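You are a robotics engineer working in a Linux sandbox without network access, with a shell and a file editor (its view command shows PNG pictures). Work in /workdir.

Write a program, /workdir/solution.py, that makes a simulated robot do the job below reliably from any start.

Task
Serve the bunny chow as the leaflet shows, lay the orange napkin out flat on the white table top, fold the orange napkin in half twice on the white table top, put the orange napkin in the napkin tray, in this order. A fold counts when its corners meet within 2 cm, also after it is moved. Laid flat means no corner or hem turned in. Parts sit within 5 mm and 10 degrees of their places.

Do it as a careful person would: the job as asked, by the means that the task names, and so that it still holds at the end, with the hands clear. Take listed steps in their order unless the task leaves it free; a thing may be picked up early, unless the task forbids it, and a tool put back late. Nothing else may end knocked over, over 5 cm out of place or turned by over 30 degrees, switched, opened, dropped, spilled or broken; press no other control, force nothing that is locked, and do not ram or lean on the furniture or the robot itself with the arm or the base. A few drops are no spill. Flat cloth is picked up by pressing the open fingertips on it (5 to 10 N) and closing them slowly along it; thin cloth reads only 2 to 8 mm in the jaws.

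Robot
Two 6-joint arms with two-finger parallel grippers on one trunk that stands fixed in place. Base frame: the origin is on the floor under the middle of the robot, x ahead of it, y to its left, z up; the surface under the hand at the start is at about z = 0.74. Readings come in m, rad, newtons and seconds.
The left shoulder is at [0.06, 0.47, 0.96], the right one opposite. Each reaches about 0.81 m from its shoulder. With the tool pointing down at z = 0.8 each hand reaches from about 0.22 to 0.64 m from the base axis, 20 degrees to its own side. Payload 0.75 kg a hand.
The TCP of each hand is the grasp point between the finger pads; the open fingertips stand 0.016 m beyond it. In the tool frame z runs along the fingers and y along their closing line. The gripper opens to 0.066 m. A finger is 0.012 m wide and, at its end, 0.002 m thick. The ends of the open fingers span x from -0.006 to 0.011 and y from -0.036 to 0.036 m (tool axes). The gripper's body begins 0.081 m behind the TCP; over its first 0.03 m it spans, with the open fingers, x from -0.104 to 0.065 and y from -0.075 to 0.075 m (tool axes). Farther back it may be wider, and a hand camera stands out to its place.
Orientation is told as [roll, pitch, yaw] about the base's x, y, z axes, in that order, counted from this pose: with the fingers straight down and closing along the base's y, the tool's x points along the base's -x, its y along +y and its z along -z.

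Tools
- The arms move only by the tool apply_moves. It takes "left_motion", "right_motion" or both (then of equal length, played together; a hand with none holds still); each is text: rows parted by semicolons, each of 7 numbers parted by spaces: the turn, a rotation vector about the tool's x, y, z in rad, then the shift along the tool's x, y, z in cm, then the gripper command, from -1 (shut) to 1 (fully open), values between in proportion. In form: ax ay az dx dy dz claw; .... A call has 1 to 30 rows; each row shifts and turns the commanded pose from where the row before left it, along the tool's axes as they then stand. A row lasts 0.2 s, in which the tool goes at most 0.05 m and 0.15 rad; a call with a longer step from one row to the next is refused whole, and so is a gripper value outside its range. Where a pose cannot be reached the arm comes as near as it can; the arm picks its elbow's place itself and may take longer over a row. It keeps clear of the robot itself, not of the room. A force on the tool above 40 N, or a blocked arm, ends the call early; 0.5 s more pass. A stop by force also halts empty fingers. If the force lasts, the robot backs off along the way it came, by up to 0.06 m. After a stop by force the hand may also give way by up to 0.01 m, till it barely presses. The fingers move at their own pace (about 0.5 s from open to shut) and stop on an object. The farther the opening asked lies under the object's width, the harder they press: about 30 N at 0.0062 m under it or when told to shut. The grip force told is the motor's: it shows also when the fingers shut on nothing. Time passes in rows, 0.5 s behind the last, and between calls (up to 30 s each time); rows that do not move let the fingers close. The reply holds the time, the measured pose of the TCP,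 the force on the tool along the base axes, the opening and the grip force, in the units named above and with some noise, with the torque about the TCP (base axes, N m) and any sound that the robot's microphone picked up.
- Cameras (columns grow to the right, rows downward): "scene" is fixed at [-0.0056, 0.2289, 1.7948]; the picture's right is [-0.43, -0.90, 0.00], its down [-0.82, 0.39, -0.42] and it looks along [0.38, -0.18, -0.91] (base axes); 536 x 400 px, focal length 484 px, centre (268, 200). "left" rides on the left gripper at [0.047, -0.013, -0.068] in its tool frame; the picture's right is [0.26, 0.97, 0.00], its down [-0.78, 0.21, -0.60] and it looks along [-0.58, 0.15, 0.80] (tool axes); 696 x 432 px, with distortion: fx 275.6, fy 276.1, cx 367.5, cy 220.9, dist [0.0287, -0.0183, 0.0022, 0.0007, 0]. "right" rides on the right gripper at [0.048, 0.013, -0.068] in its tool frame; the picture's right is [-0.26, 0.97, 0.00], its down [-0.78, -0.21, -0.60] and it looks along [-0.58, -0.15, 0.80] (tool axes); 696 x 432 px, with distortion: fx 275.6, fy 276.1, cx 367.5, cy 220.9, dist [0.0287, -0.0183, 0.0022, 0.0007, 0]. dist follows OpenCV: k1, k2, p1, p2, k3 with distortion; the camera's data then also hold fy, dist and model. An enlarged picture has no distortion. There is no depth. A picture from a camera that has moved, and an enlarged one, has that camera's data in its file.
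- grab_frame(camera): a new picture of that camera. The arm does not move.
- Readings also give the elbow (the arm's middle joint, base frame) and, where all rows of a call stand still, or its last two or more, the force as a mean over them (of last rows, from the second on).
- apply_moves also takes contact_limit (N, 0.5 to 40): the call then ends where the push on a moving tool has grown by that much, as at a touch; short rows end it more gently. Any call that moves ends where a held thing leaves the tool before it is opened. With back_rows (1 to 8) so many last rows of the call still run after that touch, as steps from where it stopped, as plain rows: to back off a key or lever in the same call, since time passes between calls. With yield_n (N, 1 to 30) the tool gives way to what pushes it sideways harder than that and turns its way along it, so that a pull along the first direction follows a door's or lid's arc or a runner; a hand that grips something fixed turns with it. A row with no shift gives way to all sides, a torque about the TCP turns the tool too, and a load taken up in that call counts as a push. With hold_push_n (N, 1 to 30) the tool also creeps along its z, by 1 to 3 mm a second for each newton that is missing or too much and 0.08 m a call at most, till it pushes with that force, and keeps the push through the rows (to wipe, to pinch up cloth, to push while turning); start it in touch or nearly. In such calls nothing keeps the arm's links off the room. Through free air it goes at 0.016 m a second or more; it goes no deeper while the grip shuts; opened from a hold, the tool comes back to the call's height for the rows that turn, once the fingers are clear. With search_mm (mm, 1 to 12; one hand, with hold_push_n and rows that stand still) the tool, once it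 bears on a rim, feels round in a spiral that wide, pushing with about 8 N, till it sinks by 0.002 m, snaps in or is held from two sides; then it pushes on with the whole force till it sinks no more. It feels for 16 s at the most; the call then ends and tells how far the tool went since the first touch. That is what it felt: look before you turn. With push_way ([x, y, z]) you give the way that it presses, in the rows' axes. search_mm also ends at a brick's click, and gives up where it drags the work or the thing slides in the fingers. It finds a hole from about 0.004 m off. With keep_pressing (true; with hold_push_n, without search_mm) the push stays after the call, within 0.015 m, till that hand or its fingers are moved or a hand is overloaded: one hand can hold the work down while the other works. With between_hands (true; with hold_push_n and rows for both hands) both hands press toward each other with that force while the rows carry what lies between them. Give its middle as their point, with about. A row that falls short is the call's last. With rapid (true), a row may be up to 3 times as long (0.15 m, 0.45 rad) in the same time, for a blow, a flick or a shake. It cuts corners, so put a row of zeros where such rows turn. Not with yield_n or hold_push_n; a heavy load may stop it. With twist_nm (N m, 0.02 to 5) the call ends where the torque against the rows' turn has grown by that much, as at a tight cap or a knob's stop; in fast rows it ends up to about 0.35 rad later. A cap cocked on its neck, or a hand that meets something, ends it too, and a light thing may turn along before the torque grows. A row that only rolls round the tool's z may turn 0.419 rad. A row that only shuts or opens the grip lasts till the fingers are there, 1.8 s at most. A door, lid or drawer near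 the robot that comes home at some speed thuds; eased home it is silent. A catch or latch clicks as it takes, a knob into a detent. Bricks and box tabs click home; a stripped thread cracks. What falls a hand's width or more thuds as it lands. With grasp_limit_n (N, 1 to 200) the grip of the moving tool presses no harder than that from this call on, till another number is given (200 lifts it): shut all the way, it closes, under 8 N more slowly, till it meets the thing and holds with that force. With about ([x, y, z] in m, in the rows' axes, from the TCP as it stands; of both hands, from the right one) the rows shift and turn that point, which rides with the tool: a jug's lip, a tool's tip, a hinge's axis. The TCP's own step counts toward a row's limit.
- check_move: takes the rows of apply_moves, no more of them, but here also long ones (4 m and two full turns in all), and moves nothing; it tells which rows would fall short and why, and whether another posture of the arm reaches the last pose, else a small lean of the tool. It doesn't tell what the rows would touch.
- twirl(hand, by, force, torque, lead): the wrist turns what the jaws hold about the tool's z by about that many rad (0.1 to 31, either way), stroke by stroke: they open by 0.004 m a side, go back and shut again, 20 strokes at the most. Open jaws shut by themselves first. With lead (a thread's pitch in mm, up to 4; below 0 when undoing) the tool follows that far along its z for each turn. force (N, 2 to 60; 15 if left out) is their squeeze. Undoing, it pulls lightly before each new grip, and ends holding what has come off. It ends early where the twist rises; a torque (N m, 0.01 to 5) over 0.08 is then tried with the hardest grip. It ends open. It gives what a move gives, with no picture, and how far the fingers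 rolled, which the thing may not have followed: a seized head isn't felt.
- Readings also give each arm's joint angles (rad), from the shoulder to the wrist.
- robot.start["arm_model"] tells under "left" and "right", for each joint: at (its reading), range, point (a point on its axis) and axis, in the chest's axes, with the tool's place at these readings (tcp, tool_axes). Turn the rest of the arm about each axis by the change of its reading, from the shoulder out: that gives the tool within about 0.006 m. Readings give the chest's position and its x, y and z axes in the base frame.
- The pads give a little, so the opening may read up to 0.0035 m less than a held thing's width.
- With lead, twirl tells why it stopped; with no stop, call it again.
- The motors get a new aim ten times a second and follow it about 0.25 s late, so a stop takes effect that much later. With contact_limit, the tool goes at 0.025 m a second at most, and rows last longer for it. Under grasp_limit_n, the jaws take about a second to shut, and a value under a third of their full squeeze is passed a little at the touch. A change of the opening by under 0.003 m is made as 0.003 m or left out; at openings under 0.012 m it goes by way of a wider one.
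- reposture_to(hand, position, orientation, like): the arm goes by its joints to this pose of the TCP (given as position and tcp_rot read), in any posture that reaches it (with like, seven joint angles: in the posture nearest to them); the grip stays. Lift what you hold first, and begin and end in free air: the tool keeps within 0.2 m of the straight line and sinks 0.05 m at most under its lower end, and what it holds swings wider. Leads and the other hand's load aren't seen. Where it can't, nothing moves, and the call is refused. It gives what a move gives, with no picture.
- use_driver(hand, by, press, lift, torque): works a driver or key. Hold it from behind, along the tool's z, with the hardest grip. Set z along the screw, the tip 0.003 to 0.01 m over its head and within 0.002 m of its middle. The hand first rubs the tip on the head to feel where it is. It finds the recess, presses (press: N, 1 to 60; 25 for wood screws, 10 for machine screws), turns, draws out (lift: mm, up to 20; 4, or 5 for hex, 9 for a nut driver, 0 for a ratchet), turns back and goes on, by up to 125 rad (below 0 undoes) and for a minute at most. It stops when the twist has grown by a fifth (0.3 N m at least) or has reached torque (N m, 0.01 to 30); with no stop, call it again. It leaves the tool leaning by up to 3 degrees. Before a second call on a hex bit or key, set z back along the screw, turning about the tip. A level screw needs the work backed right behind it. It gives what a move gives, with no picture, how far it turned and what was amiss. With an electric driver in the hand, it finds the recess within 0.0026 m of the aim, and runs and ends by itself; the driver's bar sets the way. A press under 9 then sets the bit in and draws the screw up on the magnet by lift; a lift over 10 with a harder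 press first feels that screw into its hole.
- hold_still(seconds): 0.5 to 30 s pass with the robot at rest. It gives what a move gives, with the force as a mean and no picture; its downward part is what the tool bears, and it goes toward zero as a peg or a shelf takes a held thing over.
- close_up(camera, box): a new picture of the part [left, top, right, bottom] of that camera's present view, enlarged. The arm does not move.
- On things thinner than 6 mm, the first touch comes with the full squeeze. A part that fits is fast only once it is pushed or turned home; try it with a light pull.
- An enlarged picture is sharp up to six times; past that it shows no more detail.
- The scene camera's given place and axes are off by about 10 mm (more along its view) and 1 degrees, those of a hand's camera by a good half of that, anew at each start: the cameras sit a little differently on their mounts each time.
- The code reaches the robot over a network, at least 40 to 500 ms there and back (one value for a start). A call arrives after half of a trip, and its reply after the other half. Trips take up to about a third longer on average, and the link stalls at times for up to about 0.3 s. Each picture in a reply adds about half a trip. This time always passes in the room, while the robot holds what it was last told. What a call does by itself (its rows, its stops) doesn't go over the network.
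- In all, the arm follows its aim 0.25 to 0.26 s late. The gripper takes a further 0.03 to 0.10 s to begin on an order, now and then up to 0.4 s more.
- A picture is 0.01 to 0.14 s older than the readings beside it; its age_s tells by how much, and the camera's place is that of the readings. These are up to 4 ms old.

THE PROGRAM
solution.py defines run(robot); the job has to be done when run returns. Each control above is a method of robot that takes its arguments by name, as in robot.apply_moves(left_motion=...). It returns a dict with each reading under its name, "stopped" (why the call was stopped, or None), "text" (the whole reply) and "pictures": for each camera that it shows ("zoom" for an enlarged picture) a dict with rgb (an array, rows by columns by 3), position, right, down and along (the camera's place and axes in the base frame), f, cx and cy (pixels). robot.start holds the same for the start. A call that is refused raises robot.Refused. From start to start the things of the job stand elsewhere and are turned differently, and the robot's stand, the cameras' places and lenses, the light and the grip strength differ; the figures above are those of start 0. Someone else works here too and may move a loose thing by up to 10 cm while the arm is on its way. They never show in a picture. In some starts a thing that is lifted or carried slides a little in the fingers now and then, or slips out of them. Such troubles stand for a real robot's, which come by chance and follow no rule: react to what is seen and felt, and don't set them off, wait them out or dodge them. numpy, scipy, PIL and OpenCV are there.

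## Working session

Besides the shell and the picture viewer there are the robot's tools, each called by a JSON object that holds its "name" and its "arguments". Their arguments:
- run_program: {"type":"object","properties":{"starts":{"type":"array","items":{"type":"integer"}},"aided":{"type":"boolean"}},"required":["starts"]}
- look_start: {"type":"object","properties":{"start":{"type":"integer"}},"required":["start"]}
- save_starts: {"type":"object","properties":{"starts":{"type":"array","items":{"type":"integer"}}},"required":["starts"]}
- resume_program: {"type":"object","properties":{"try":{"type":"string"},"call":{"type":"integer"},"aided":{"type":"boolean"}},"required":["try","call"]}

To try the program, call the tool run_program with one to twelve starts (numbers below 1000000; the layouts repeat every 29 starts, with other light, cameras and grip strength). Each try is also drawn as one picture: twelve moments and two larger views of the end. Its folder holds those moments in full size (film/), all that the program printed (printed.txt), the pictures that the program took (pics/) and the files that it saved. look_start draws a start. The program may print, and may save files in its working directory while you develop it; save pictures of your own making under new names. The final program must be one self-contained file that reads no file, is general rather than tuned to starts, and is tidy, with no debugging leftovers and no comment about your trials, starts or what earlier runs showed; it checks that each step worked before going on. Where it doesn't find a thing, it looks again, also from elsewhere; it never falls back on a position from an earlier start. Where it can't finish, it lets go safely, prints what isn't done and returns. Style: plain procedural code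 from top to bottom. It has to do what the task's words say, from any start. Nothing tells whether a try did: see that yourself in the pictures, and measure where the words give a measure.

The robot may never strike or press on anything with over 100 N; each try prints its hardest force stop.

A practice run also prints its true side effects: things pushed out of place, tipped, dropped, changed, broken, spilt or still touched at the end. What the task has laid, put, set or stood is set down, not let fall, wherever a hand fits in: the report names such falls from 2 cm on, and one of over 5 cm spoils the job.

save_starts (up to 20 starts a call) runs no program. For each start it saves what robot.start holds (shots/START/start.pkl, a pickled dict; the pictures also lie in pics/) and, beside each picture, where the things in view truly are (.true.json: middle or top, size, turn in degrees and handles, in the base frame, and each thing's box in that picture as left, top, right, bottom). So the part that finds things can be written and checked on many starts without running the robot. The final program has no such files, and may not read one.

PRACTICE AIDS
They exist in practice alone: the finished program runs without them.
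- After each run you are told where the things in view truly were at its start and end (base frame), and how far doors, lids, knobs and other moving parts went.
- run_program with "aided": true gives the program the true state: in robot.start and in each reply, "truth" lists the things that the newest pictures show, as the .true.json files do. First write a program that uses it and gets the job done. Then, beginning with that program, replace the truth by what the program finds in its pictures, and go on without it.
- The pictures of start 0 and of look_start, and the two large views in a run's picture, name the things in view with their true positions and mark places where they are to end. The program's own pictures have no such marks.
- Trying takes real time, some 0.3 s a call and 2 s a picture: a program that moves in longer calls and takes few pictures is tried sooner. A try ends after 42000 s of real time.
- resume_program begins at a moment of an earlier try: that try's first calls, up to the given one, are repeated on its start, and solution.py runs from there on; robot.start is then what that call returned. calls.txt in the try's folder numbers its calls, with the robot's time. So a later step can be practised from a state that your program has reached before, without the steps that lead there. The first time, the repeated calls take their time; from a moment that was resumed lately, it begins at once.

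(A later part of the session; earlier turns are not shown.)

```bash
cd /workdir && cat src/p8_fold.py src/p9_run.py
```

```text
# ---------------------------------------------------------------- folding

# The napkin is pinched along its middle and lifted, so that its halves hang together; then it is laid down, crease first.
# The way down, for one layer and for two: how far the fingertips have gone on, their height, and the hand's tilt.
LAYING = {1: np.array([(0.0, 0.162, 0.15), (0.006, 0.148, 0.18), (0.045, 0.133, 0.25), (0.075, 0.108, 0.33),
                       (0.11, 0.075, 0.45), (0.15, 0.03, 0.6), (0.18, 0.012, 0.65)]),
          2: np.array([(0.0, 0.165, 0.14), (0.02, 0.158, 0.16), (0.05, 0.144, 0.19), (0.08, 0.131, 0.22), (0.105, 0.116, 0.25),
                       (0.135, 0.082, 0.28), (0.165, 0.044, 0.31), (0.19, 0.012, 0.34)])}
ENTERING = np.array([(-0.132, 0.03, 0.4), (-0.118, 0.065, 0.35), (-0.08, 0.08, 0.35), (0.0, 0.062, 0.45), (0.04, 0.042, 0.55), (0.062, 0.026, 0.6)])
LEAVING = np.array([(0.016, 0.02, -0.08), (0.018, 0.06, -0.35)])
TRAY_LEVEL = 0.011
# The woven stripes: their spacing, and how far the first two lie from the narrow and from the wide margin's hem.
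STRIPE = 0.0339
MARGINS = (0.007, 0.016, 0.041, 0.05)
RIDGE = 0.044
ASTRIDE = 0.034


def tipped(pose, forward, angle):
    """This pose, with the hand leaning over in this direction."""
    angles = Rotation.from_matrix(spin(angle * np.r_[-forward[1], forward[0], 0.0]) @ attitude(pose) @ DOWN).as_euler("xyz")
    return np.r_[pose[:3], pose[3:] + wrap(angles - pose[3:])]


def route_of(grip, forward, steps):
    """The poses of a hand that goes from this grip through these steps of [ahead, height, tilt]."""
    return np.array([tipped(grip + np.r_[ahead * forward, height, 0, 0, 0], forward, tilt) for ahead, height, tilt in steps])


def route_cost(hand, route, skip=()):
    return awkwardness(hand, np.array(route), np.full(len(route), 0.024), ["heap", *skip]).sum()


def stripe_offsets(views):
    """How far the middle of the spread napkin lies from its middle stripe, ahead and to the left: it is towards the wider margin."""
    corners, offsets = spread_corners(views)[:, :2], []
    paleness = [np.where(view["free"], -view["hue"][..., 1], np.nan) for view in views]
    for sides in ([[0, 3], [1, 2]], [[0, 1], [3, 2]]):
        hems = np.linspace(corners[sides][:, 0], corners[sides][:, 1], 60)
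        hems = JOB["cloth"][length(hems[..., None, :] - JOB["cloth"]).argmin(-1)]
        inward = unit(hems[:, ::-1] - hems)
        pale = [np.nanmean(from_above(views, paleness, at_height(hems + inset * inward, TABLE + 0.002)), 0) for inset in MARGINS]
        wide = (pale[1] + pale[3] - pale[0] - pale[2]) @ [1, -1]
        print('   stripes', (pale[1] + pale[3] - pale[0] - pale[2]).round(2), end='')  #D
        offsets.append(np.sign(wide) * (MARGINS[1] - MARGINS[0]) / 2)
    return offsets


def middle_of_side(views, hand, side, offset):
    """Measure the side of the napkin that this hand is to take, given as [x, y, direction].  Gives it anew, at the hem beside
    the middle of the cloth on top, and the length of cloth that a ridge has already taken up there; None if it is not there."""
    along, inward = np.arange(-0.095, 0.0955, 0.001), np.arange(-0.025, 0.065, 0.001)
    points = at_height(laid(combinations(along, -SIDE[hand] * inward), side), TABLE + 0.002).reshape(len(along), -1, 3)
    like = from_above(views, [likeness(view, "cloth") for view in views], points)
    flanks = like[np.abs(np.abs(along) - 0.03) < 0.012]
    if np.isnan(flanks).all(0).any():
        return np.r_[side[:3], 0.0]
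    hem = inward[0] + 0.001 * (1 - np.nanmean(flanks, 0)).sum()
    if abs(hem) > 0.022:
        return None
    paleness = from_above(views, [-view["hue"][..., 1] for view in views], points)
    paleness = np.where(like > 0.5, paleness, np.nan)[:, (inward > hem + 0.006) & (inward < hem + 0.036)]
    paleness = ndimage.gaussian_filter1d(np.nan_to_num(paleness - np.nanmean(paleness)).mean(1), 2.0)
    guesses = combinations(np.arange(-0.02, 0.0205, 0.001), np.arange(0.0, 0.032, 0.002))
    stripes = guesses[:, :1] - offset + STRIPE * np.arange(-2, 3) - guesses[:, 1:] / 2 * np.sign(np.arange(-2, 3))
    scores = np.interp(stripes, along, paleness) @ [0.5, 1, 0.7, 1, 0.5] - 10 * np.abs(guesses[:, 0])
    ahead, taken = guesses[scores.argmax()]
    print('   middle', hand, 'ahead %.0f taken %.0f hem %.0f score %.2f' % (ahead * 1e3, taken * 1e3, hem * 1e3, scores.max()))  #D
    return np.r_[laid([ahead, -SIDE[hand] * hem], side), side[2], taken]


def draw_down(routes):
    """Let the napkin hang at the second poses of these routes, and draw it down through the others."""
    glide({hand: route[:2] for hand, route in routes.items()}, pace=0.015)
    stack('   hang')  #D
    glide({hand: route[2:-3] for hand, route in routes.items()}, pace=0.015)
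    glide({hand: route[-3:] for hand, route in routes.items()}, pace=0.012)
    stack('   low %s %s' % ([round((where(h)[2] - TABLE) * 1e3) for h in routes], [gap(h) for h in routes]))  #D


def lay_down(routes, forward):
    """Draw the napkin down along these routes, let go of its crease and slip the fingers off it."""
    draw_down(routes)
    set_opening(routes, 0.02, 2)
    glide({hand: route_of(route[-1], forward, LEAVING) for hand, route in routes.items()}, pace=0.012)
    for hand in routes:
        renew_aim(hand)
    stack('   off')  #D
    JOB["cloth"] = np.mean([route[-1, :2] for route in routes.values()], 0) - 0.055 * forward + circle(0.1)


def ridge_pose(hand, point, yaw, layers):
    """A hand, leaning outward, with its fingers closing along this direction.  Over the narrow strip its long side is turned outward."""
    facing, lean = (1, -0.15) if layers == 1 else (-1, 0.17)
    return unwound(hand, [*point, TABLE, 0.0, lean, yaw - facing * SIDE[hand] * np.pi / 2])


def ridge_grips(sides, layers):
    """The poses in which the hands pinch a ridge that runs between the middles of these sides."""
    yaw, insets = heading(sides["left"][:2] - sides["right"][:2]) - np.pi / 2, (0.018 if layers == 1 else 0.012, 0.018)
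    return {hand: ridge_pose(hand, laid([0.0, -SIDE[hand] * inset], sides[hand]), yaw, layers) for hand, inset in zip(HANDS, insets)}


def pinch(grips, sides, spans):
    """Gather so much cloth into a ridge at these grips, ease off the table and shut the fingers.  True if all hands hold it."""
    gather(grips, {hand: max(spans[hand] - sides[hand][3], 0.022) for hand in grips}, {hand: 0.014 + (spans[hand] - RIDGE) / 2 for hand in grips})
    creep({hand: raised(where(hand), 0.002) for hand in grips})
    return shut(grips)


def take_middles(views, sides, layers):
    """Pinch the napkin at the middles of these sides.  Gives the grips, and whether they hold.
    Where two hems lie a little askew on each other, the pinch is set between their middles."""
    offset, spans = JOB["offsets"][layers - 1], dict.fromkeys(HANDS, RIDGE)
    top = middle_of_side(views, "right", sides["right"], offset)
    lag = np.clip(own_frame(sides["right"], top)[0] - 0.001, -0.004, 0.004) if layers == 2 and top is not None else 0.0
    hover(ridge_grips(sides, layers))
    ends('start')  #D
    seen = {hand: middle_of_side([look(hand)], hand, sides[hand], offset) for hand in HANDS}
    if any(side is None for side in seen.values()):
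        return None, False
    if layers == 2:
        spans = {"left": RIDGE + 0.002, "right": RIDGE + 0.003}
    seen["right"][:2] -= lag * way(seen["right"][2])
    grips = ridge_grips(seen, layers)
    print('   lag %.0f' % (lag * 1e3), spans)  #D
    return grips, pinch(grips, seen, spans)


def reach_of_ends(hand, yaw):
    """How far behind and ahead of this hand the ends of the napkin lie on the table."""
    view, place = look(hand), np.r_[where(hand)[:2], yaw]
    along, outward = np.arange(0.06, 0.16, 0.001), np.arange(-0.03, 0.012, 0.002)
    points = at_height(laid(combinations(np.r_[-along, along], SIDE[hand] * outward), place), TABLE + 0.002).reshape(2 * len(along), -1, 3)
    like = np.nan_to_num(from_above([view], [likeness(view, "cloth")], points)).reshape(2, len(along), -1)
    return np.percentile(((like > 0.5) * along[:, None]).max(1), 80, axis=1)


def lifts_evenly(grips, layers):
    """Lift the pinched napkin a little.  True if all its layers are held, and drawn in alike from both ends."""
    starts = {hand: np.r_[where(hand)[:2], grips[hand][2:]] for hand in HANDS}
    for height in (0.035, 0.045):
        creep({hand: raised(starts[hand], height) for hand in HANDS}, pace=0.012)
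    yaw = heading(starts["left"][:2] - starts["right"][:2]) - np.pi / 2
    JOB['tag'] = 'lifted'  #D
    reaches = np.array([reach_of_ends(hand, yaw) for hand in HANDS])
    JOB['tag'] = None; judge(reaches, yaw)  #D
    return all(gap(hand) > layers * 0.001 for hand in HANDS) and np.abs(reaches - 0.119).max() < 0.0105


def fold(views, layers, choosy):
    """Both hands take the middles of the sides of the napkin that these pictures show, lift it, and lay it down towards the robot.
    False if they do not hold it or, being choosy, if it does not come up evenly; it is then set down again."""
    corners = spread_corners(views)
    sides = {hand: np.r_[(near + far) / 2, heading(far - near)] for hand, (near, far) in zip(HANDS, corners[[[1, 0], [2, 3]], :2])}
    stack('FOLD %d' % layers, -way(sides['left'][2]))  #D
    grips, held = take_middles(views, sides, layers)
    ends('pinched')  #D
    if not held or not (lifts_evenly(grips, layers) or holds(HANDS) and not choosy):
        if grips:
            smooth_down(grips)
        return False
    span, routes = hands_span() + 0.002, {}
    hang = np.array([np.clip(JOB["spot"][0] + 0.15, 0.515, 0.53), np.clip(corners[:, 1].mean(), -0.02, JOB["spot"][1])])
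    steps = LAYING[layers]
    _DEV['hang'] = hang, span  #D
    for hand in HANDS:
        over = ridge_pose(hand, hang + [0.0, SIDE[hand] * span / 2], 0.0, layers)
        routes[hand] = np.vstack([raised(np.r_[where(hand)[:2], grips[hand][2:]], steps[0, 1]), route_of(over, way(np.pi), steps)])
    print('   cost', [round(route_cost(h, [grips[h], *routes[h]])) for h in routes], *[g.round(2) for g in grips.values()])  #D
    if layers == 2:
        # Four layers hang closer together once they have lain on each other.
        draw_down(routes)
        glide({hand: route[-3] for hand, route in routes.items()}, pace=0.015)
        routes = {hand: np.vstack([route[-5], route[1:]]) for hand, route in routes.items()}
    lay_down(routes, way(np.pi))
    return True


def smooth_strip():
    """Draw the once folded napkin straight.  Gives the pictures in which it is seen to lie flat on its place, or None."""
    for pulls in range(6):
        views = see_napkin()
        if views is None or not 0.3 < cloth_share() < 0.6:
            return None
        corners = spread_corners(views)
        stack('STRIP share %.3f %s %s' % (cloth_share(), corners[:, 3].round(2), (side_lengths(corners) * 1e3).round())); topmap('strip', views, cloth_box()[:2], marks=corners[:, :2])  #D
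        if is_astray(-np.pi / 2):
            shift_napkin(-np.pi / 2, -np.pi / 2)
        elif side_lengths(corners)[2] > 0.286 - 0.002 * pulls:
            return views
        else:
            tighten(corners, 0.328, pulls % 2)
    return None


def relief(views):
    """A map of the napkin's heights above its flat parts, from the way its stripes shift between two pictures; NaN beside it."""
    step, heights = 0.001, np.arange(-0.005, 0.028, 0.001)
    points = grid(JOB["cloth"].min(0) - 0.01, JOB["cloth"].max(0) + 0.01, step)
    images = [np.where(cv2.erode(np.nan_to_num(likeness(view, "cloth")), np.ones((3, 3))) > 0.5, view["hue"][..., 1], np.nan) for view in views]
    matches = []
    for height in heights:
        first, second = (np.nan_to_num(ndimage.gaussian_filter1d(sample(image, project(view, at_height(points, TABLE + height))), 1.5, order=1, truncate=2))
                         for view, image in zip(views, images))
        product, energy = (cv2.blur(image, (round(STRIPE / step), 7)) for image in (2 * first * second, first ** 2 + second ** 2))
        matches.append(product / (energy + 2e-4))
    found = np.where(np.max(matches, 0) > 0.6, heights[np.argmax(matches, 0)], np.nan)
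    return found - np.nanpercentile(found, 30)


def untidiness(layers):
    """Look at the napkin.  Under 1 if it lies as a clean, flat rectangle of so many layers.
    A corner that falls short under the others sticks out at the side, or its slack shows as a hump."""
    JOB['tag'] = 'L%d' % layers  #D
    if see_napkin() is None:
        return 9.0
    sizes = np.sort(cv2.minAreaRect((JOB["cloth"] * 1000).astype(np.float32))[1]) / 1000
    excess = sizes - NAPKIN / np.array([2, layers / 2])
    unfilled = 1 - cloth_share() * NAPKIN ** 2 / sizes.prod()
    JOB['tag'] = 'relief%d' % layers  #D
    views = [look_at(hand, cloth_box()[:2] - [0.025, 0.0], 0.33, 0.45) for hand in HANDS]
    hump = np.nanpercentile(relief(views), 99.5)
    report(layers, views, excess, unfilled, hump)  #D
    return max(np.abs(excess).max() / 0.009, unfilled / 0.054, hump / 0.012)


def carry_route(crease, across):
    """The grip on the middle of a crease, given as [x, y, the way out], and the route from there into the tray."""
    opening, tilt, inset = ASTRIDE, 0.5, 0.008
    grip = unwound("left", [*laid([-inset, 0.0], crease), TABLE, 0.0, 0.0, crease[2] + across])
    entry = crease[2] + wrap(PLACE["tray"][2] - crease[2], np.pi / 2)
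    route = route_of(np.r_[PLACE["tray"][:2], grip[2:5], grip[5] + entry - crease[2]], way(entry), ENTERING)
    route[:2, :2] += np.outer([1.0, 0.7], grip[:2] - route[0, :2])
    return np.vstack([raised(tipped(grip, way(crease[2]), tilt), opening / 2 * np.sin(tilt)), route])


def plan_entry(start):
    """Where the napkin that lies here is to lie beside the tray, and how the hand is turned against its crease."""
    plans = []
    for entry, across in combinations(PLACE["tray"][2] + np.arange(4) * np.pi / 2, [-np.pi / 2, np.pi / 2]):
        place = np.r_[PLACE["tray"][:2] - 0.235 * way(entry), start[2] + wrap(entry - start[2])]
        route = carry_route(np.r_[laid([0.074, 0.0], place), entry], across)
        cost = route_cost("left", route, ["tray"]) + 100 * (np.abs(route[:, 5] - bearing("left", route)).max() > 2.8)
        cost += 100 * (laid(rounded(0.074, 0.074, 0.0), place)[:, 0].min() < JOB["edge"] + 0.01) + 100 * (np.sin(entry) < 0.25)
        plans.append((cost + 20 * length(place[:2] - start[:2]), place, across))
    print('   carry costs', [round(p[0]) for p in plans], PLACE['tray'])  #D
    return min(plans, key=lambda plan: plan[0])[1:]


def slide_folded(start, end):
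    """Under the left hand's open fingertips, turn the folded napkin and slide it to this place."""
    turned = np.r_[start[:2] - max(own_frame(end, start[:2])[0], 0.0) * way(end[2]), end[2]]
    places = np.vstack([np.linspace(start, turned, 5), np.linspace(turned, end, int(length(end[:2] - turned[:2]) / 0.04) + 2)[1:]])
    plans = []
    for twist, aside in combinations(np.arange(4) * np.pi / 2, [0.0, -0.025]):
        poses = [cloth_pose("left", laid([-0.005, aside], place), 0.004, place[2] + twist, OPENING) for place in places]
        wound = np.abs(np.diff([pose[5] for pose, _ in poses])).max() > 1.5
        plans.append((sum(cost for _, cost in poses) + 1000 * wound - 40 * aside, [{"left": pose} for pose, _ in poses]))
    print('   slide costs', [round(p[0]) for p in plans], start, end)  #D
    slide(min(plans, key=lambda plan: plan[0])[1], OPENING)
    JOB["cloth"] = end[:2] + circle(0.07)


def see_crease(facing):
    """Look at the folded napkin.  Gives the middle of the edge that faces about this way as [x, y, the way out], or None."""
    views = see_napkin()
    if views is None:
        return None
    box = cloth_box()
    box[2] = facing + wrap(box[2] - facing, np.pi / 2)
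    ahead, aside = own_frame(box, JOB["cloth"]).T
    middle = (aside[ahead > 0.03].min() + aside[ahead > 0.03].max()) / 2
    rel('BESIDE'); topmap('beside', views, box[:2], .16)  #D
    return np.r_[laid([ahead[np.abs(aside - middle) < 0.02].max(), middle], box), box[2]]


def see_in_tray():
    """Look into the tray.  Gives the outline of the napkin there, or None."""
    views = [look_at("left", PLACE["tray"][:2] + [ahead, 0.0], 0.33) for ahead in (0.02, -0.06)]
    measure(views[1], "tray", 0.0)
    points = at_height(grid(PLACE["tray"][:2] - 0.18, PLACE["tray"][:2] + 0.18, 0.002), TABLE + TRAY_LEVEL)
    JOB["cloth"] = largest_piece(np.nan_to_num(from_above(views, [likeness(view, "cloth on wood") for view in views], points)) > 0.5, points)
    topmap('tray', views, PLACE['tray'], .16, marks=[] if JOB['cloth'] is None else JOB['cloth'][::15]); rel('TRAY')  #D
    return JOB["cloth"]


def square_in_tray():
    """Slide the napkin under two fingertips until it lies within the tray's rim.  True once it is seen to."""
    for tries_left in (3, 2, 1, 0):
        if see_in_tray() is None:
            return False
        box, reach = cloth_box(), np.abs(own_frame(PLACE["tray"], JOB["cloth"])).max()
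        print('   in tray', own_frame(PLACE['tray'], box[:2]).round(3), np.degrees(wrap(PLACE["tray"][2] - box[2], np.pi / 2)).round(), reach.round(3))  #D
        if reach < 0.092 or not tries_left:
            return reach < 0.1
        start = np.r_[at_height(box, TABLE + TRAY_LEVEL), 0.0, 0.0, 0.0]
        end = np.r_[at_height(PLACE["tray"], TABLE + TRAY_LEVEL), 0.0, 0.0, wrap(PLACE["tray"][2] - box[2], np.pi / 2)]
        slide([{"left": pose} for pose in np.linspace(start, end, 3)], OPENING)


def put_in_tray():
    """Slide the folded napkin to the tray's side, take it by its last crease and draw it in over the rim."""
    hand, start = "left", cloth_box() + [0.0, 0.0, np.pi]
    measure(look_at(hand, PLACE["tray"], 0.3), "tray", 0.14)
    place, across = plan_entry(start)
    for _ in range(4):
        if length(start[:2] - place[:2]) > 0.02 or abs(wrap(start[2] - place[2])) > 0.25:
            slide_folded(start, place)
        crease = see_crease(place[2])
        if crease is None:
            return False
        start = np.r_[laid([-0.074, 0.0], crease), crease[2]]
        print('   beside', ((start - place) * 1e3).round()); checkpoint('beside')  #D
        if length(start[:2] - place[:2]) > 0.02:
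            continue
        grip, *route = carry_route(crease, across)
        hover({hand: grip})
        glide({hand: raised(grip, 0.04)}, pace=0.015, opening=ASTRIDE)
        lower({hand: grip}, [0.022, 0.01, 0.003])
        press([hand], 3.0, 0.006)
        stack('   astride'); snap('astride', 'left')  #D
        if shut([hand]):
            stack('   gripped'); snap('gripped', 'left')  #D
            lay_down({hand: np.array(route)}, way(place[2]))
            return square_in_tray()
        lift_off([hand])
    return False


# ---------------------------------------------------------------- the job

# An untidy fold is opened and made anew: how untidy it may be, time after time.
TOLERANCES = (1.0, 1.0, 1.0, 1.0, 1.05, 1.1, 1.25, 3.0)
NAPKIN_STEPS = ("napkin laid flat", "first fold", "second fold", "napkin in the tray")


def serve_all():
    """Look over the table and put the parts on the board in the leaflet's order.  True if all sit there."""
    views = survey(0.0) or survey(0.03) or survey(-0.04)
    if not views:
        return False
    find_things(views[:6])
    JOB["home"] = PLACE["board"].copy()
    if not all(name in PLACE or look_for(name) for name in SEATS):
        return False
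    draw_out_board()
    for name in SEATS:
        JOB['tag'] = name  #D
        if not serve(name):
            return False
        JOB["done"].append(name)
    checkpoint('served')  #D
    return True


def fold_once(tolerance):
    """Spread the napkin and fold it in half.  True once it is seen to lie so."""
    for attempt in range(5):
        views = lay_flat()
        if views is None:
            return False
        JOB["done"].append("napkin laid flat")
        JOB["offsets"] = stripe_offsets(views)
        checkpoint('flat')  #D
        if fold(views, 1, attempt < 2):
            return untidiness(2) < tolerance
    return False


def fold_again(tolerance):
    """Turn the once folded napkin a quarter round, its crease to the left, and fold it in half.  True once it is seen to lie so."""
    shift_napkin(0.0, -np.pi / 2)
    for attempt in range(6):
        views = smooth_strip()
        if views is None:
            return False
        checkpoint('turned')  #D
        if fold(views, 2, attempt < 3):
            return untidiness(4) < tolerance
    return False


def fold_twice(tolerance):
    JOB["done"] = list(SEATS)
    if not fold_once(tolerance):
        return False
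    JOB["done"].append("first fold")
    return fold_again(tolerance)


def do_napkin():
    JOB["spot"] = napkin_spot()
    print('NAPKIN spot', JOB['spot'], JOB['edge'], PLACE.get('leaflet'), PLACE['tray'])  #D
    make_room()
    checkpoint('room')  #D
    if any(map(fold_twice, TOLERANCES)):
        JOB["done"].append("second fold")
        checkpoint('f2')  #D
        if put_in_tray():
            JOB["done"].append("napkin in the tray")
        checkpoint('tray')  #D
    if slide_board(JOB["home"]):
        JOB["done"].append("board back in its place")


def clear_hands():
    """Set down whatever a hand still holds, and take both hands out of the way."""
    for hand in HANDS:
        if ARM[hand]["opening"] == 0 and holds([hand]):
            pose = where(hand)
            glide({hand: raised(pose, TABLE + 0.005 - pose[2])}, pace=0.01, contact_limit=12)
            let_go(hand, gap(hand) + 0.012)
    for hand in HANDS:
        park(hand)


def run(robot):
    begin(robot)
    JOB["dice"] = np.random.default_rng(0)
    try:
        for hand in HANDS:
            renew_aim(hand)
        if serve_all():
            do_napkin()
    except (robot.Refused, ValueError) as trouble:
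        import traceback; say(traceback.format_exc())  #D
        print("Stopped:", trouble)
    clear_hands()
    missing = [step for step in (*SEATS, *NAPKIN_STEPS, "board back in its place") if step not in JOB["done"]]
    if missing:
        print("Not done:", ", ".join(missing))
```

```bash
cd /workdir && for s in 105 106 108; do echo "== $s"; grep -E "PATH|hang|low|^F2|^T |up " runs/191_start$s/dev.txt | cut -c1-140; done; grep -n -i -E "spoon|nudge|FAILED" runs/191_start112/dev.txt runs/191_start104/dev.txt runs/191_start108/dev.txt | cut -c1-220 | head -60
```

```text
== 105
   hang 2>1: -24,6,3 3>0: -5,4,-2 | z 23 top 168 
   low [9, 11] [0.002, 0.0015] 2>1: -4,1,1 3>0: -3,2,0 | z 2 top 22 
   up 85 1>2: 0,0,-2 0>2: -204,2,-4 3>2: -203,4,-4 | z 5 top 76 max 204
   up 115 1>2: 0,-1,-1 0>2: -152,-3,-1 3>2: -151,0,0 | z 2 top 105 max 152
PATH A [1, 1]
   hang 1>2: -13,-2,-4 0>2: -29,-12,1 3>2: -39,-2,6 | z 24 top 168 max 40
   low [6, 8] [0.0033, 0.0024] 1>2: -5,-1,-1 0>2: -17,-9,-1 3>2: -53,-13,-1 | z 2 top 24 max 54
PATH T [203, 203]
   hang 1>2: -11,-3,-3 0>2: -25,-7,2 3>2: -43,-8,25 | z 27 top 172 max 51
   low [9, 15] [0.0033, 0.0024] 1>2: -7,-4,0 0>2: -5,-5,5 3>2: 10,-12,18 | z 2 top 27 max 26
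F2 max 25 rel 16,-5,-13 17,-5,-18 10,-11,-19 c3 [442. -70.  20.] open 0.26 top 20
T pat max 26 rel 16,-5,-14 17,-5,-19 11,-11,-18 c3 [433. -82.  20.] open 0.27 top 20
T iron 0.04 max 19 rel 8,-2,-11 10,-2,-16 3,-7,-16 c3 [432. -90.  17.] open 0.27 top 17
   rehang cost 202.24285361555894
   hang 1>2: -7,-5,0 0>2: -5,-5,5 3>2: 3,-7,16 | z 1 top 17 max 19
   low [13] [0.0] 1>2: -7,-5,0 0>2: -5,-5,5 3>2: 3,-7,16 | z 1 top 17 max 19
T rehang max 19 rel 8,-2,-11 10,-2,-16 3,-7,-16 c3 [432. -90.  17.] open 0.27 top 17
== 106
   hang 2>1: -15,7,6 3>0: -11,3,0 | z 13 top 163 
   low [10, 8] [0.0016, 0.0019] 2>1: 2,3,0 3>0: -2,2,0 | z 1 top 22 
   up 85 1>2: -6,2,0 0>2: -212,10,0 3>2: -208,11,0 | z 1 top 77 max 212
   up 115 1>2: -5,2,0 0>2: -158,9,0 3>2: -155,11,0 | z 1 top 103 max 158
PATH T [203, 400]
   hang 1>2: -32,3,-6 0>2: -37,3,-6 3>2: -51,5,5 | z 24 top 166 max 52
   low [10, 10] [0.0025, 0.0024] 1>2: -21,-13,0 0>2: -21,-6,0 3>2: -19,-6,1 | z 1 top 24 max 25
PATH A [1, 1]
   hang 1>2: -31,2,-7 0>2: -34,1,-7 3>2: -47,4,4 | z 24 top 164 max 47
   low [5, 5] [0.0024, 0.0022] 1>2: -4,3,0 0>2: -9,-2,0 3>2: -35,6,0 | z 1 top 20 max 36
PATH T [203, 400]
   hang 1>2: -22,3,-3 0>2: -27,3,-4 3>2: -42,4,9 | z 23 top 167 max 43
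   low [11, 10] [0.0025, 0.0022] 1>2: -18,-9,0 0>2: -19,-4,0 3>2: -13,-4,5 | z 1 top 25 max 20
F2 max 26 rel 8,2,-5 5,6,-5 -17,-4,-5 c3 [449. -81.   6.] open 0.26 top 26
T iron 0.04 max 25 rel 10,4,-6 6,8,-6 -15,-3,-6 c3 [431. -91.   7.] open 0.27 top 19
T pat max 26 rel 10,4,-6 6,8,-6 -16,-3,-6 c3 [ 423. -102.    7.] open 0.27 top 19
   rehang cost 202.2528593317752
   hang 1>2: -22,-9,0 0>2: -25,-5,0 3>2: -13,-1,6 | z 1 top 20 max 25
   low [8] [0.0] 1>2: -22,-9,0 0>2: -25,-5,0 3>2: -13,-1,6 | z 1 top 20 max 25
T rehang max 24 rel 13,5,-6 13,9,-6 -8,-1,-6 c3 [ 419. -102.    7.] open 0.27 top 20
== 108
   hang 2>1: -22,4,4 3>0: -1,7,3 | z 19 top 168 
   low [9, 11] [0.0018, 0.0019] 2>1: 0,1,7 3>0: 0,6,2 | z 1 top 21 
   up 85 1>2: -2,3,-6 0>2: -206,2,-8 3>2: -208,-3,-6 | z 9 top 76 max 208
   up 115 1>2: -3,3,-4 0>2: -158,0,-5 3>2: -158,-4,-5 | z 6 top 105 max 159
PATH T [401, 201]
   hang 1>2: -11,0,-4 0>2: -18,-1,-4 3>2: -27,-3,3 | z 27 top 170 max 28
   low [8, 12] [0.005, 0.0027] 1>2: -14,-9,0 0>2: -12,-7,0 3>2: -12,-10,5 | z 1 top 24 max 16
PATH A [200, 0]
   hang 1>2: -17,-2,-7 0>2: -22,-3,-5 3>2: -25,-5,-1 | z 21 top 164 max 26
   low [4, 6] [0.0048, 0.0027] 1>2: -2,0,-7 0>2: -12,-3,-7 3>2: -20,-1,-7 | z 8 top 25 max 21
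PATH T [401, 201]
   hang 1>2: -24,-3,-6 0>2: -26,-1,-4 3>2: -33,-2,3 | z 30 top 171 max 33
   low [9, 13] [0.0048, 0.0027] 1>2: -14,-8,0 0>2: -12,-6,0 3>2: -12,-9,11 | z 1 top 25 max 18
F2 max 16 rel 3,-3,-9 10,3,-12 -3,-5,-12 c3 [456. -88.  13.] open 0.26 top 17
T pat max 16 rel 3,-2,-9 10,4,-12 -2,-4,-12 c3 [ 444. -103.   13.] open 0.27 top 16
T iron 0.04 max 18 rel 5,-1,-10 11,5,-13 1,-3,-13 c3 [ 434. -105.   14.] open 0.26 top 15
   rehang cost 2.452122112056038
   hang 1>2: -12,-8,0 0>2: -5,-2,3 3>2: 0,-3,13 | z 1 top 15 max 18
   low [8] [0.0] 1>2: -12,-8,0 0>2: -5,-2,3 3>2: 0,-3,13 | z 1 top 15 max 18
T rehang max 18 rel 5,-1,-10 12,5,-13 1,-3,-13 c3 [ 429. -107.   14.] open 0.27 top 15
runs/191_start112/dev.txt:40:   down 1.9   down -1.0   down 0.3   grip spoon right [-0.04  0.    0.    0.15 -0.1   3.14  0.01] 0.0109 19.5 [ 0.2  0.5 -1.1]
runs/191_start112/dev.txt:41:   held spoon 45 1.0 [ 1.6  0.1 -1.2] [-0.   0.3 -0.3]
runs/191_start112/dev.txt:44:   held spoon 43 1.0 [ 0.6  0.  -0.2] [ 0.  -0.3 -0. ]
runs/191_start112/dev.txt:49:   TRUE spoon [-8.7 -1.5] yaw 0 tilt 4 [0.748, 0.769]
runs/191_start112/dev.txt:51:   nudge right 0.3 [ 0.23 -0.25  0.76  0.    0.    0.  ] 1.17
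runs/191_start112/dev.txt:52:   nudged t 301.5 r [ 0.2251 -0.2514  0.7593 -0.0089  0.0069  0.0008] F[-2.2, -3.0, 12.7] gap 0.0000 g4
runs/191_start112/dev.txt:53:   nudged t 303.3 r [ 0.2249 -0.2661  0.7563 -0.013   0.014  -0.0022] F[1.4, 2.5, 2.3] gap 0.0000 g4
runs/191_start112/dev.txt:55:   TRUE spoon [-5.7  0.4] yaw -3 tilt 4 [0.748, 0.768]
runs/191_start112/dev.txt:57:   nudge right 0.5 [ 0.23 -0.25  0.76  0.    0.15  0.52] 0.86
runs/191_start112/dev.txt:58:   nudged t 319.1 r [ 0.226  -0.2534  0.7601 -0.0023  0.1589  0.5208] F[-2.3, -2.8, 7.7] gap 0.0000 g1
runs/191_start112/dev.txt:59:   nudged t 320.5 r [ 0.226  -0.2662  0.7578 -0.0063  0.171   0.5188] F[1.9, 2.3, 3.5] gap 0.0000 g2
runs/191_start112/dev.txt:60:   TRUE spoon [ 1.7 21.3] yaw -34 tilt 27 [0.747, 0.775]
runs/191_start112/dev.txt:61:SERVE FAILED spoon
runs/191_start112/dev.txt:139:END ['loaf', 'plug', 'chutney', 'carrot', 'raita', 'spoon'] 801.7
runs/191_start112/dev.txt:145:   TRUE spoon [ 1.7 21.3] yaw -34 tilt 27 [0.747, 0.775]
runs/191_start104/dev.txt:40:   down -1.0   down 0.7   down 2.7   grip spoon left [ 0.    0.    0.    0.   -0.6   3.14  0.01] 0.01 16.9 [ 1.9 -0.5  3.2]
runs/191_start104/dev.txt:41:   held spoon 39 0.62 [-0.7  0.2 -1.2] [-0.2 -3.1 -0.4]
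runs/191_start104/dev.txt:44:   held spoon 42 0.67 [0.  0.  0.1] [ 0.  -0.1  0. ]
runs/191_start104/dev.txt:49:   TRUE spoon [-7.7 -1.5] yaw 1 tilt 5 [0.748, 0.769]
runs/191_start104/dev.txt:51:   nudge left 0.0 [0.42 0.05 0.76 0.   0.   0.  ] 1.18
runs/191_start104/dev.txt:52:   nudged t 355.3 l [ 0.4175  0.0479  0.7604 -0.004  -0.0048 -0.0015] F[2.3, -3.8, 7.6] gap 0.0000 g0
runs/191_start104/dev.txt:53:   nudged t 357.1 l [ 0.4129  0.0563  0.7599 -0.0095 -0.0096 -0.0036] F[10.3, -14.1, 5.2] gap 0.0000 g1
runs/191_start104/dev.txt:55:   TRUE spoon [4.3 0.8] yaw 3 tilt 0 [0.749, 0.761]
runs/191_start104/dev.txt:141:END ['loaf', 'plug', 'chutney', 'carrot', 'raita', 'spoon'] 931.1
runs/191_start104/dev.txt:147:   TRUE spoon [3.4 2.2] yaw 3 tilt 0 [0.749, 0.761]
runs/191_start108/dev.txt:40:   down -0.7   down -0.8   down 0.2   grip spoon right [-0.04  0.    0.    0.15 -0.3   3.14  0.01] 0.011 16.5 [3.2 1.4 0.4]
runs/191_start108/dev.txt:41:   held spoon 41 0.91 [-0.4 -0.2  1. ] [-0.7 -0.2 -2.2]
runs/191_start108/dev.txt:46:   TRUE spoon [-10.2  -0.5] yaw 1 tilt 11 [0.746, 0.771]
runs/191_start108/dev.txt:48:   nudge right 0.0 [ 0.31 -0.35  0.76  0.    0.    0.52] 1.36
runs/191_start108/dev.txt:49:   nudged t 284.2 r [ 0.3029 -0.3504  0.7589  0.0011  0.0085  0.5177] F[-2.8, -1.9, 11.6] gap 0.0000 g0
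runs/191_start108/dev.txt:50:   nudged t 286.0 r [ 0.3067 -0.3583  0.7585  0.0031  0.0029  0.5314] F[1.7, 7.0, 9.0] gap 0.0000 g2
runs/191_start108/dev.txt:52:   TRUE spoon [-0.1  1.1] yaw 1 tilt 0 [0.749, 0.761]
runs/191_start108/dev.txt:140:END ['loaf', 'plug', 'chutney', 'carrot', 'raita', 'spoon'] 846.5
runs/191_start108/dev.txt:146:   TRUE spoon [1.2 1.7] yaw 2 tilt 0 [0.749, 0.761]
```

```bash
cd /workdir && grep -h "NAPKIN spot" runs/190_start*/dev.txt | cut -c1-200; grep -l -i "edge" e*.py | tr '\n' ' '; echo; grep -n "JOB\[.edge.\]" e*.py | cut -c1-220 | head -20; cat src/p1_arms.py
```

```text
NAPKIN spot [0.4022 0.0114] 0.17800000000000007 [ 0.5872 -0.0775 -0.084 ] [0.3236 0.3066 1.5402]
NAPKIN spot [0.4083 0.03  ] 0.17500000000000007 [ 0.5933 -0.2155 -0.004 ] [0.4422 0.4441 1.2084]
NAPKIN spot [0.3787 0.03  ] 0.1990000000000001 [ 0.5637 -0.13   -0.004 ] [0.3969 0.4289 1.4082]
NAPKIN spot [0.42 0.03] 0.18100000000000008 [ 0.6149 -0.154   0.028 ] [0.3465 0.4662 0.2031]
NAPKIN spot [0.3672 0.03  ] 0.17800000000000007 [ 0.5522 -0.1225  0.044 ] [0.3634 0.4418 1.0934]
NAPKIN spot [0.42 0.03] 0.1960000000000001 [ 0.6165 -0.1555  0.028 ] [0.4488 0.348  0.302 ]
NAPKIN spot [0.42 0.03] 0.22900000000000012 [ 0.6613 -0.2485  0.044 ] [0.4275 0.3768 1.0001]
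NAPKIN spot [0.465 0.03 ] 0.28000000000000014 [ 0.7164 -0.136   0.028 ] [0.4962 0.5113 1.4934]
NAPKIN spot [0.42 0.03] 0.17500000000000007 [ 0.6106 -0.0145 -0.004 ] [0.3339 0.5622 0.3401]
NAPKIN spot [0.42 0.03] 0.18100000000000008 [ 0.6083 -0.1585 -0.02  ] [0.359  0.4321 0.1883]
NAPKIN spot [0.42   0.0177] 0.18100000000000008 [ 0.7846  0.335  -0.012 ] [0.3595 0.3237 1.407 ]
NAPKIN spot [ 0.42   -0.0116] 0.22900000000000012 [ 0.6562 -0.2305  0.012 ] [0.4633 0.3021 1.2947]
e10.py e22.py e23.py e3.py e31.py e9.py ex_cloth.py 
e10.py:5:    find_things(vs[:6]);print('edge',JOB['edge'],_DEV['truth'].get('white table top'))
e22.py:4:        JOB['tag']='room';JOB['spot']=napkin_spot();print('NAPKIN spot',JOB['spot'],JOB['edge'],PLACE.get('leaflet'))
e23.py:4:        JOB['spot']=napkin_spot();make_room();print('NAPKIN spot',JOB['spot'],JOB['edge'],PLACE.get('leaflet'))
e31.py:19:    end=np.r_[np.clip(laid([0.0,-0.2],tray)[0],JOB['edge']+0.12,0.48),outline('tray')[:,1].min()-0.12,tray[2]]
e9.py:6:        find_things(vs[:6]);print('edge',JOB['edge'],_DEV['truth'].get('white table top'))
"""Serve the bunny chow, spread the napkin, fold it twice and put it in its tray.

Lengths are in metres, angles in radians.  A pose of a hand is
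[x, y, z, roll, pitch, yaw], with x, y, z the point between its fingertips.
"""
import cv2
import numpy as np
from scipy import ndimage
from scipy.optimize import least_squares
from scipy.spatial.transform import Rotation

HANDS = ("left", "right")
SIDE = {"left": 1.0, "right": -1.0}
TABLE = 0.74
OPENING = 0.066
TIP = np.array([0.0035, 0.0, 0.016])
DOWN = np.diag([-1.0, 1.0, -1.0])
FLANGE = np.array([[0.0, 0.0, 1.0], [0.0, 1.0, 0.0], [-1.0, 0.0, 0.0]])
UPPER_ARM, ELBOW_BEND, FOREARM, WRIST = np.hypot(0.3, 0.06), np.arctan2(0.06, 0.3), 0.3, 0.2
JOINT_LOW = np.array([-2.9, -1.7, 0.2, -2.0, 0.22, -2.9])
JOINT_HIGH = np.array([2.9, 1.15, 2.95, 2.0, 2.1, 2.9])
# A first guess of how far each joint trails its command when it runs backward and forward.
TRAIL = np.array([[-0.002, -0.015, -0.008, -0.002, -0.005, -0.002], [0.002, 0.0, 0.0, 0.002, 0.0, 0.002]])

JOB = {}     # the robot, its last reply and the steps that are done
ARM = {}     # for each hand: its calibration and what it was last told
PLACE = {}   # for each thing: [x, y, yaw], as last seen
LEVEL = {}   # for each thing that is not on the table top itself: the height of its underside


# ---------------------------------------------------------------- geometry

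def turn(axis, angle):
    """Rotation matrices about the x (0), y (1) or z (2) axis."""
    angle = np.asarray(angle, float)
    i, j = (axis + 1) % 3, (axis + 2) % 3
    m = np.zeros(angle.shape + (3, 3))
    m[..., axis, axis] = 1.0
    m[..., i, i] = m[..., j, j] = np.cos(angle)
    m[..., j, i] = np.sin(angle)
    m[..., i, j] = -np.sin(angle)
    return m


def spin(vector):
    return Rotation.from_rotvec(vector).as_matrix()


def spin_of(matrix):
    return Rotation.from_matrix(matrix).as_rotvec()


def wrap(angle, period=2 * np.pi):
    return (angle + period / 2) % period - period / 2


def length(v):
    return np.linalg.norm(v, axis=-1)


def unit(v):
    return v / np.maximum(length(v), 1e-9)[..., None]


def heading(v):
    return np.arctan2(v[..., 1], v[..., 0])


def way(angle):
    return np.stack([np.cos(angle), np.sin(angle)], -1)


def at_height(xy, z):
    xy = np.asarray(xy, float)[..., :2]
    return np.concatenate([xy, np.broadcast_to(z, xy.shape[:-1])[..., None]], -1)


def attitude(pose):
    """The tool's axes (as columns) at these poses."""
    return turn(2, pose[..., 5]) @ turn(1, pose[..., 4]) @ turn(0, pose[..., 3]) @ DOWN


def make_pose(hand, point, axes):
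    """The pose with this point and these axes, its yaw on the turn the wrist can take."""
    pose = np.r_[point, Rotation.from_matrix(axes @ DOWN).as_euler("xyz")]
    outward = bearing(hand, point)
    pose[5] = outward + wrap(pose[5] - outward)
    return pose


def raised(pose, by):
    return pose + np.array([0, 0, by, 0, 0, 0])


def other(hand):
    return "right" if hand == "left" else "left"


# ---------------------------------------------------------------- arms

def bearing(hand, point):
    return heading(np.asarray(point)[..., :2] - ARM[hand]["shoulder"][:2])


def forward(hand, q):
    """TCP and tool axes for these joint angles."""
    waist = turn(2, q[..., 0])
    upper = waist @ turn(1, q[..., 1] + ELBOW_BEND)
    fore = waist @ turn(1, q[..., 1] + q[..., 2] - np.pi / 2)
    axes = fore @ turn(0, q[..., 3]) @ turn(1, q[..., 4]) @ turn(0, q[..., 5]) @ FLANGE
    tcp = UPPER_ARM * upper[..., 2] + FOREARM * fore[..., 0] + WRIST * axes[..., 2]
    return ARM[hand]["shoulder"] + tcp, axes


def inverse(hand, tcp, axes, longest=UPPER_ARM + FOREARM - 1e-4):
    """Joint angles, elbow up; a pose beyond reach gives the arm stretched towards it."""
    w = tcp - WRIST * axes[..., 2] - ARM[hand]["shoulder"]
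    span = np.minimum(length(w), longest)
    rise = np.arctan2(length(w[..., :2]), w[..., 2])
    upper = rise - np.arccos((UPPER_ARM ** 2 + span ** 2 - FOREARM ** 2) / (2 * UPPER_ARM * span))
    fore = np.arctan2(UPPER_ARM * np.cos(upper) - span * np.cos(rise),
                      span * np.sin(rise) - UPPER_ARM * np.sin(upper))
    m = np.swapaxes(turn(2, heading(w)) @ turn(1, fore), -1, -2) @ axes @ FLANGE.T
    return np.stack([heading(w), upper - ELBOW_BEND, fore - upper + ELBOW_BEND + np.pi / 2,
                     np.arctan2(m[..., 1, 0], -m[..., 2, 0]), np.arccos(np.clip(m[..., 0, 0], -1, 1)),
                     np.arctan2(m[..., 0, 1], m[..., 0, 2])], -1)


def joints_for(hand, pose):
    """The joint readings at which the fingertips truly are at this pose."""
    fault, axes = ARM[hand]["fault"], attitude(pose)
    return inverse(hand, pose[..., :3] - axes @ TIP - fault[6:9], axes, 0.602) - fault[:6]


def true_tool(hand, q, fault):
    """True TCP and axes at these readings.  A fault holds the six joint offsets,
    the shift of the arm's foot, and the shift and turn of the hand's camera."""
    tcp, axes = forward(hand, q + fault[:6])
    return tcp + fault[6:9], axes


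def reachable(hand, pose):
    q = joints_for(hand, pose)
    bend = q[..., 2] + ARM[hand]["fault"][2]
    return ((q > JOINT_LOW) & (q < JOINT_HIGH)).all(-1) & (bend > 0.46)


def read_tool(hand, reply):
    angles = np.r_[0.0, 0.0, 0.0, reply[hand + "_tcp_rot"]]
    return np.array(reply[hand + "_position"], float), attitude(angles)


def read_joints(hand):
    return inverse(hand, *read_tool(hand, JOB["reply"]))


def where(hand):
    """The pose at which the fingertips are now."""
    tcp, axes = true_tool(hand, read_joints(hand), ARM[hand]["fault"])
    return make_pose(hand, tcp + axes @ TIP, axes)


def gap(hand):
    return JOB["reply"][hand + "_finger_gap"]


def begin(robot):
    for state in (JOB, ARM, PLACE, LEVEL):
        state.clear()
    JOB.update(robot=robot, reply=robot.start, done=[])
    for hand in HANDS:
        tcp, axes = read_tool(hand, robot.start)
        picture = robot.start["pictures"][hand]
        shoulder = np.add(robot.start["chest position"], robot.start["arm_model"][hand]["point"][1])
        ARM[hand] = dict(shoulder=shoulder, fault=np.zeros(15), lead=np.zeros(6), trail=TRAIL.copy(), aim=(tcp, axes),
                         opening=gap(hand), white=None, drifted=True,
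                         mount=(axes.T @ (picture["position"] - tcp), axes.T @ camera_axes(picture)))
        ARM[hand]["goal"] = where(hand)


def learn_trail(hand, commands, before):
    """Note how far the joints that ran in this move trail their commands."""
    q = read_joints(hand)
    last_step = commands[-1] - commands[max(len(commands) - 4, 0)]
    for trail, sign in zip(ARM[hand]["trail"], (-1, 1)):
        ran = (sign * (q - before) > 0.008) & (sign * last_step > 0.003)
        trail += 0.35 * np.clip(commands[-1] - q - trail, -0.015, 0.015) * ran


def step_towards(aim, tcp, axes):
    """The next aim of a tool, no farther from the last than a row may go."""
    shift, twist = tcp - aim[0], spin_of(aim[1].T @ axes)
    share = 1 / max(1.0, length(shift) / 0.049, length(twist) / 0.148)
    return aim[0] + share * shift, aim[1] @ spin(share * twist)


def play(paths, **options):
    """Run rows of [pose, opening] for one or both hands.  True if nothing stopped them."""
    count = max(len(path) for path in paths.values())
    for first in range(0, count, 30):
        motions, commands = {}, {}
        for hand, path in paths.items():
            arm = ARM[hand]
            part = np.asarray(path)[np.minimum(np.arange(first, min(first + 30, count)), len(path) - 1)]
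            commands[hand] = np.vstack([inverse(hand, *arm["aim"]), joints_for(hand, part[:, :6]) + arm["lead"]])
            aims = [arm["aim"]]
            for tcp, axes in zip(*forward(hand, commands[hand][1:])):
                aims.append(step_towards(aims[-1], tcp, axes))
            rows = [np.r_[spin_of(a.T @ b), a.T @ (q - p) * 100, np.clip(2 * opening / OPENING - 1, -1, 1)]
                    for (p, a), (q, b), opening in zip(aims, aims[1:], part[:, 6])]
            motions[hand + "_motion"] = ";".join(" ".join("%.5f" % v for v in row) for row in rows)
            arm.update(aim=aims[-1], goal=part[-1, :6], opening=part[-1, 6])
        before = {hand: read_joints(hand) for hand in paths}
        reply = JOB["reply"] = JOB["robot"].apply_moves(**motions, **options)
        for hand in paths:
            if reply["stopped"] or "hold_push_n" in options or any(key.startswith(hand + " hand") for key in reply):
                ARM[hand].update(aim=read_tool(hand, reply), goal=where(hand), lead=np.zeros(6), drifted=True)
            else:
                learn_trail(hand, commands[hand], before[hand])
        if reply["stopped"]:
            return False
    return True


def line(start, end, count, opening):
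    """Rows from one pose to another that set off and arrive gently."""
    s = np.arange(1, count + 1) / count
    s = 0.5 * s + 0.25 * (1 - np.cos(np.pi * s))
    return np.c_[start + s[:, None] * (end - start), np.full(count, opening)]


def glide(routes, pace=0.03, opening=None, fine=False, **options):
    """Take the hands together through their lists of poses, by pace per row.
    A fine move keeps the lead that was learnt against the joints' friction."""
    routes = {hand: np.vstack([ARM[hand]["goal"], route]) for hand, route in routes.items()}
    paths = {hand: [] for hand in routes}
    for leg in range(max(len(route) for route in routes.values()) - 1):
        ends = {hand: route[np.minimum([leg, leg + 1], len(route) - 1)] for hand, route in routes.items()}
        count = max(max(length(b[:3] - a[:3]) / pace, length(b[3:] - a[3:]) / min(0.1, 5 * pace))
                    for a, b in ends.values())
        for hand, (a, b) in ends.items():
            width = ARM[hand]["opening"] if opening is None else opening
            paths[hand].extend(line(a, b, int(count) + 1, width))
    if not fine:
        for hand in routes:
            ARM[hand]["lead"] = np.zeros(6)
    return play(paths, **options)


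def creep(poses, pace=0.008):
    """A short, exact move: the command runs ahead of each joint by as much as that joint will trail it."""
    for hand, pose in poses.items():
        arm, q = ARM[hand], read_joints(hand)
        to_go, lag = joints_for(hand, pose) - q, inverse(hand, *arm["aim"]) - q
        back, forth = 0.7 * arm["trail"] + 0.3 * arm["trail"].mean(0)
        lead = np.where(to_go > 0.0015, np.maximum(lag, forth), np.where(to_go < -0.0015, np.minimum(lag, back), lag))
        arm["lead"] = np.clip(lead, -0.06, 0.06)
    return glide(poses, pace, fine=True)


def trim(hands, within, tries=3):
    """Correct these hands sideways, at the height they have got to."""
    for _ in range(tries):
        misses = {hand: where(hand) - ARM[hand]["goal"] for hand in hands}
        astray = {hand: raised(ARM[hand]["goal"], miss[2]) for hand, miss in misses.items()
                  if length(miss[:2]) > within or length(wrap(miss[3:])) > 0.02}
        if not astray:
            return
        creep(astray)


def renew_aim(hand):
    """After a touch the commanded pose is known only roughly: set it anew, in free air."""
    arm = ARM[hand]
    if arm["drifted"]:
        tcp, axes = arm["aim"]
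        try:
            JOB["reply"] = JOB["robot"].reposture_to(
                hand=hand, position=tcp.tolist(), like=JOB["reply"][hand + "_joint angles"],
                orientation=Rotation.from_matrix(axes @ DOWN).as_euler("xyz").tolist())
            arm["drifted"] = False
        except JOB["robot"].Refused:
            pass


def set_opening(hands, opening, rows=1, **options):
    """Move the fingers to this opening in so many rows, with the hands still."""
    steps = np.arange(1, rows + 1) / rows
    return play({hand: [np.r_[ARM[hand]["goal"], gap(hand) + s * (opening - gap(hand))] for s in steps]
                 for hand in hands}, **options)


def rest_pose(hand):
    return np.array([0.3, 0.46 * SIDE[hand], 1.0, 0.0, 0.0, 0.0])
```

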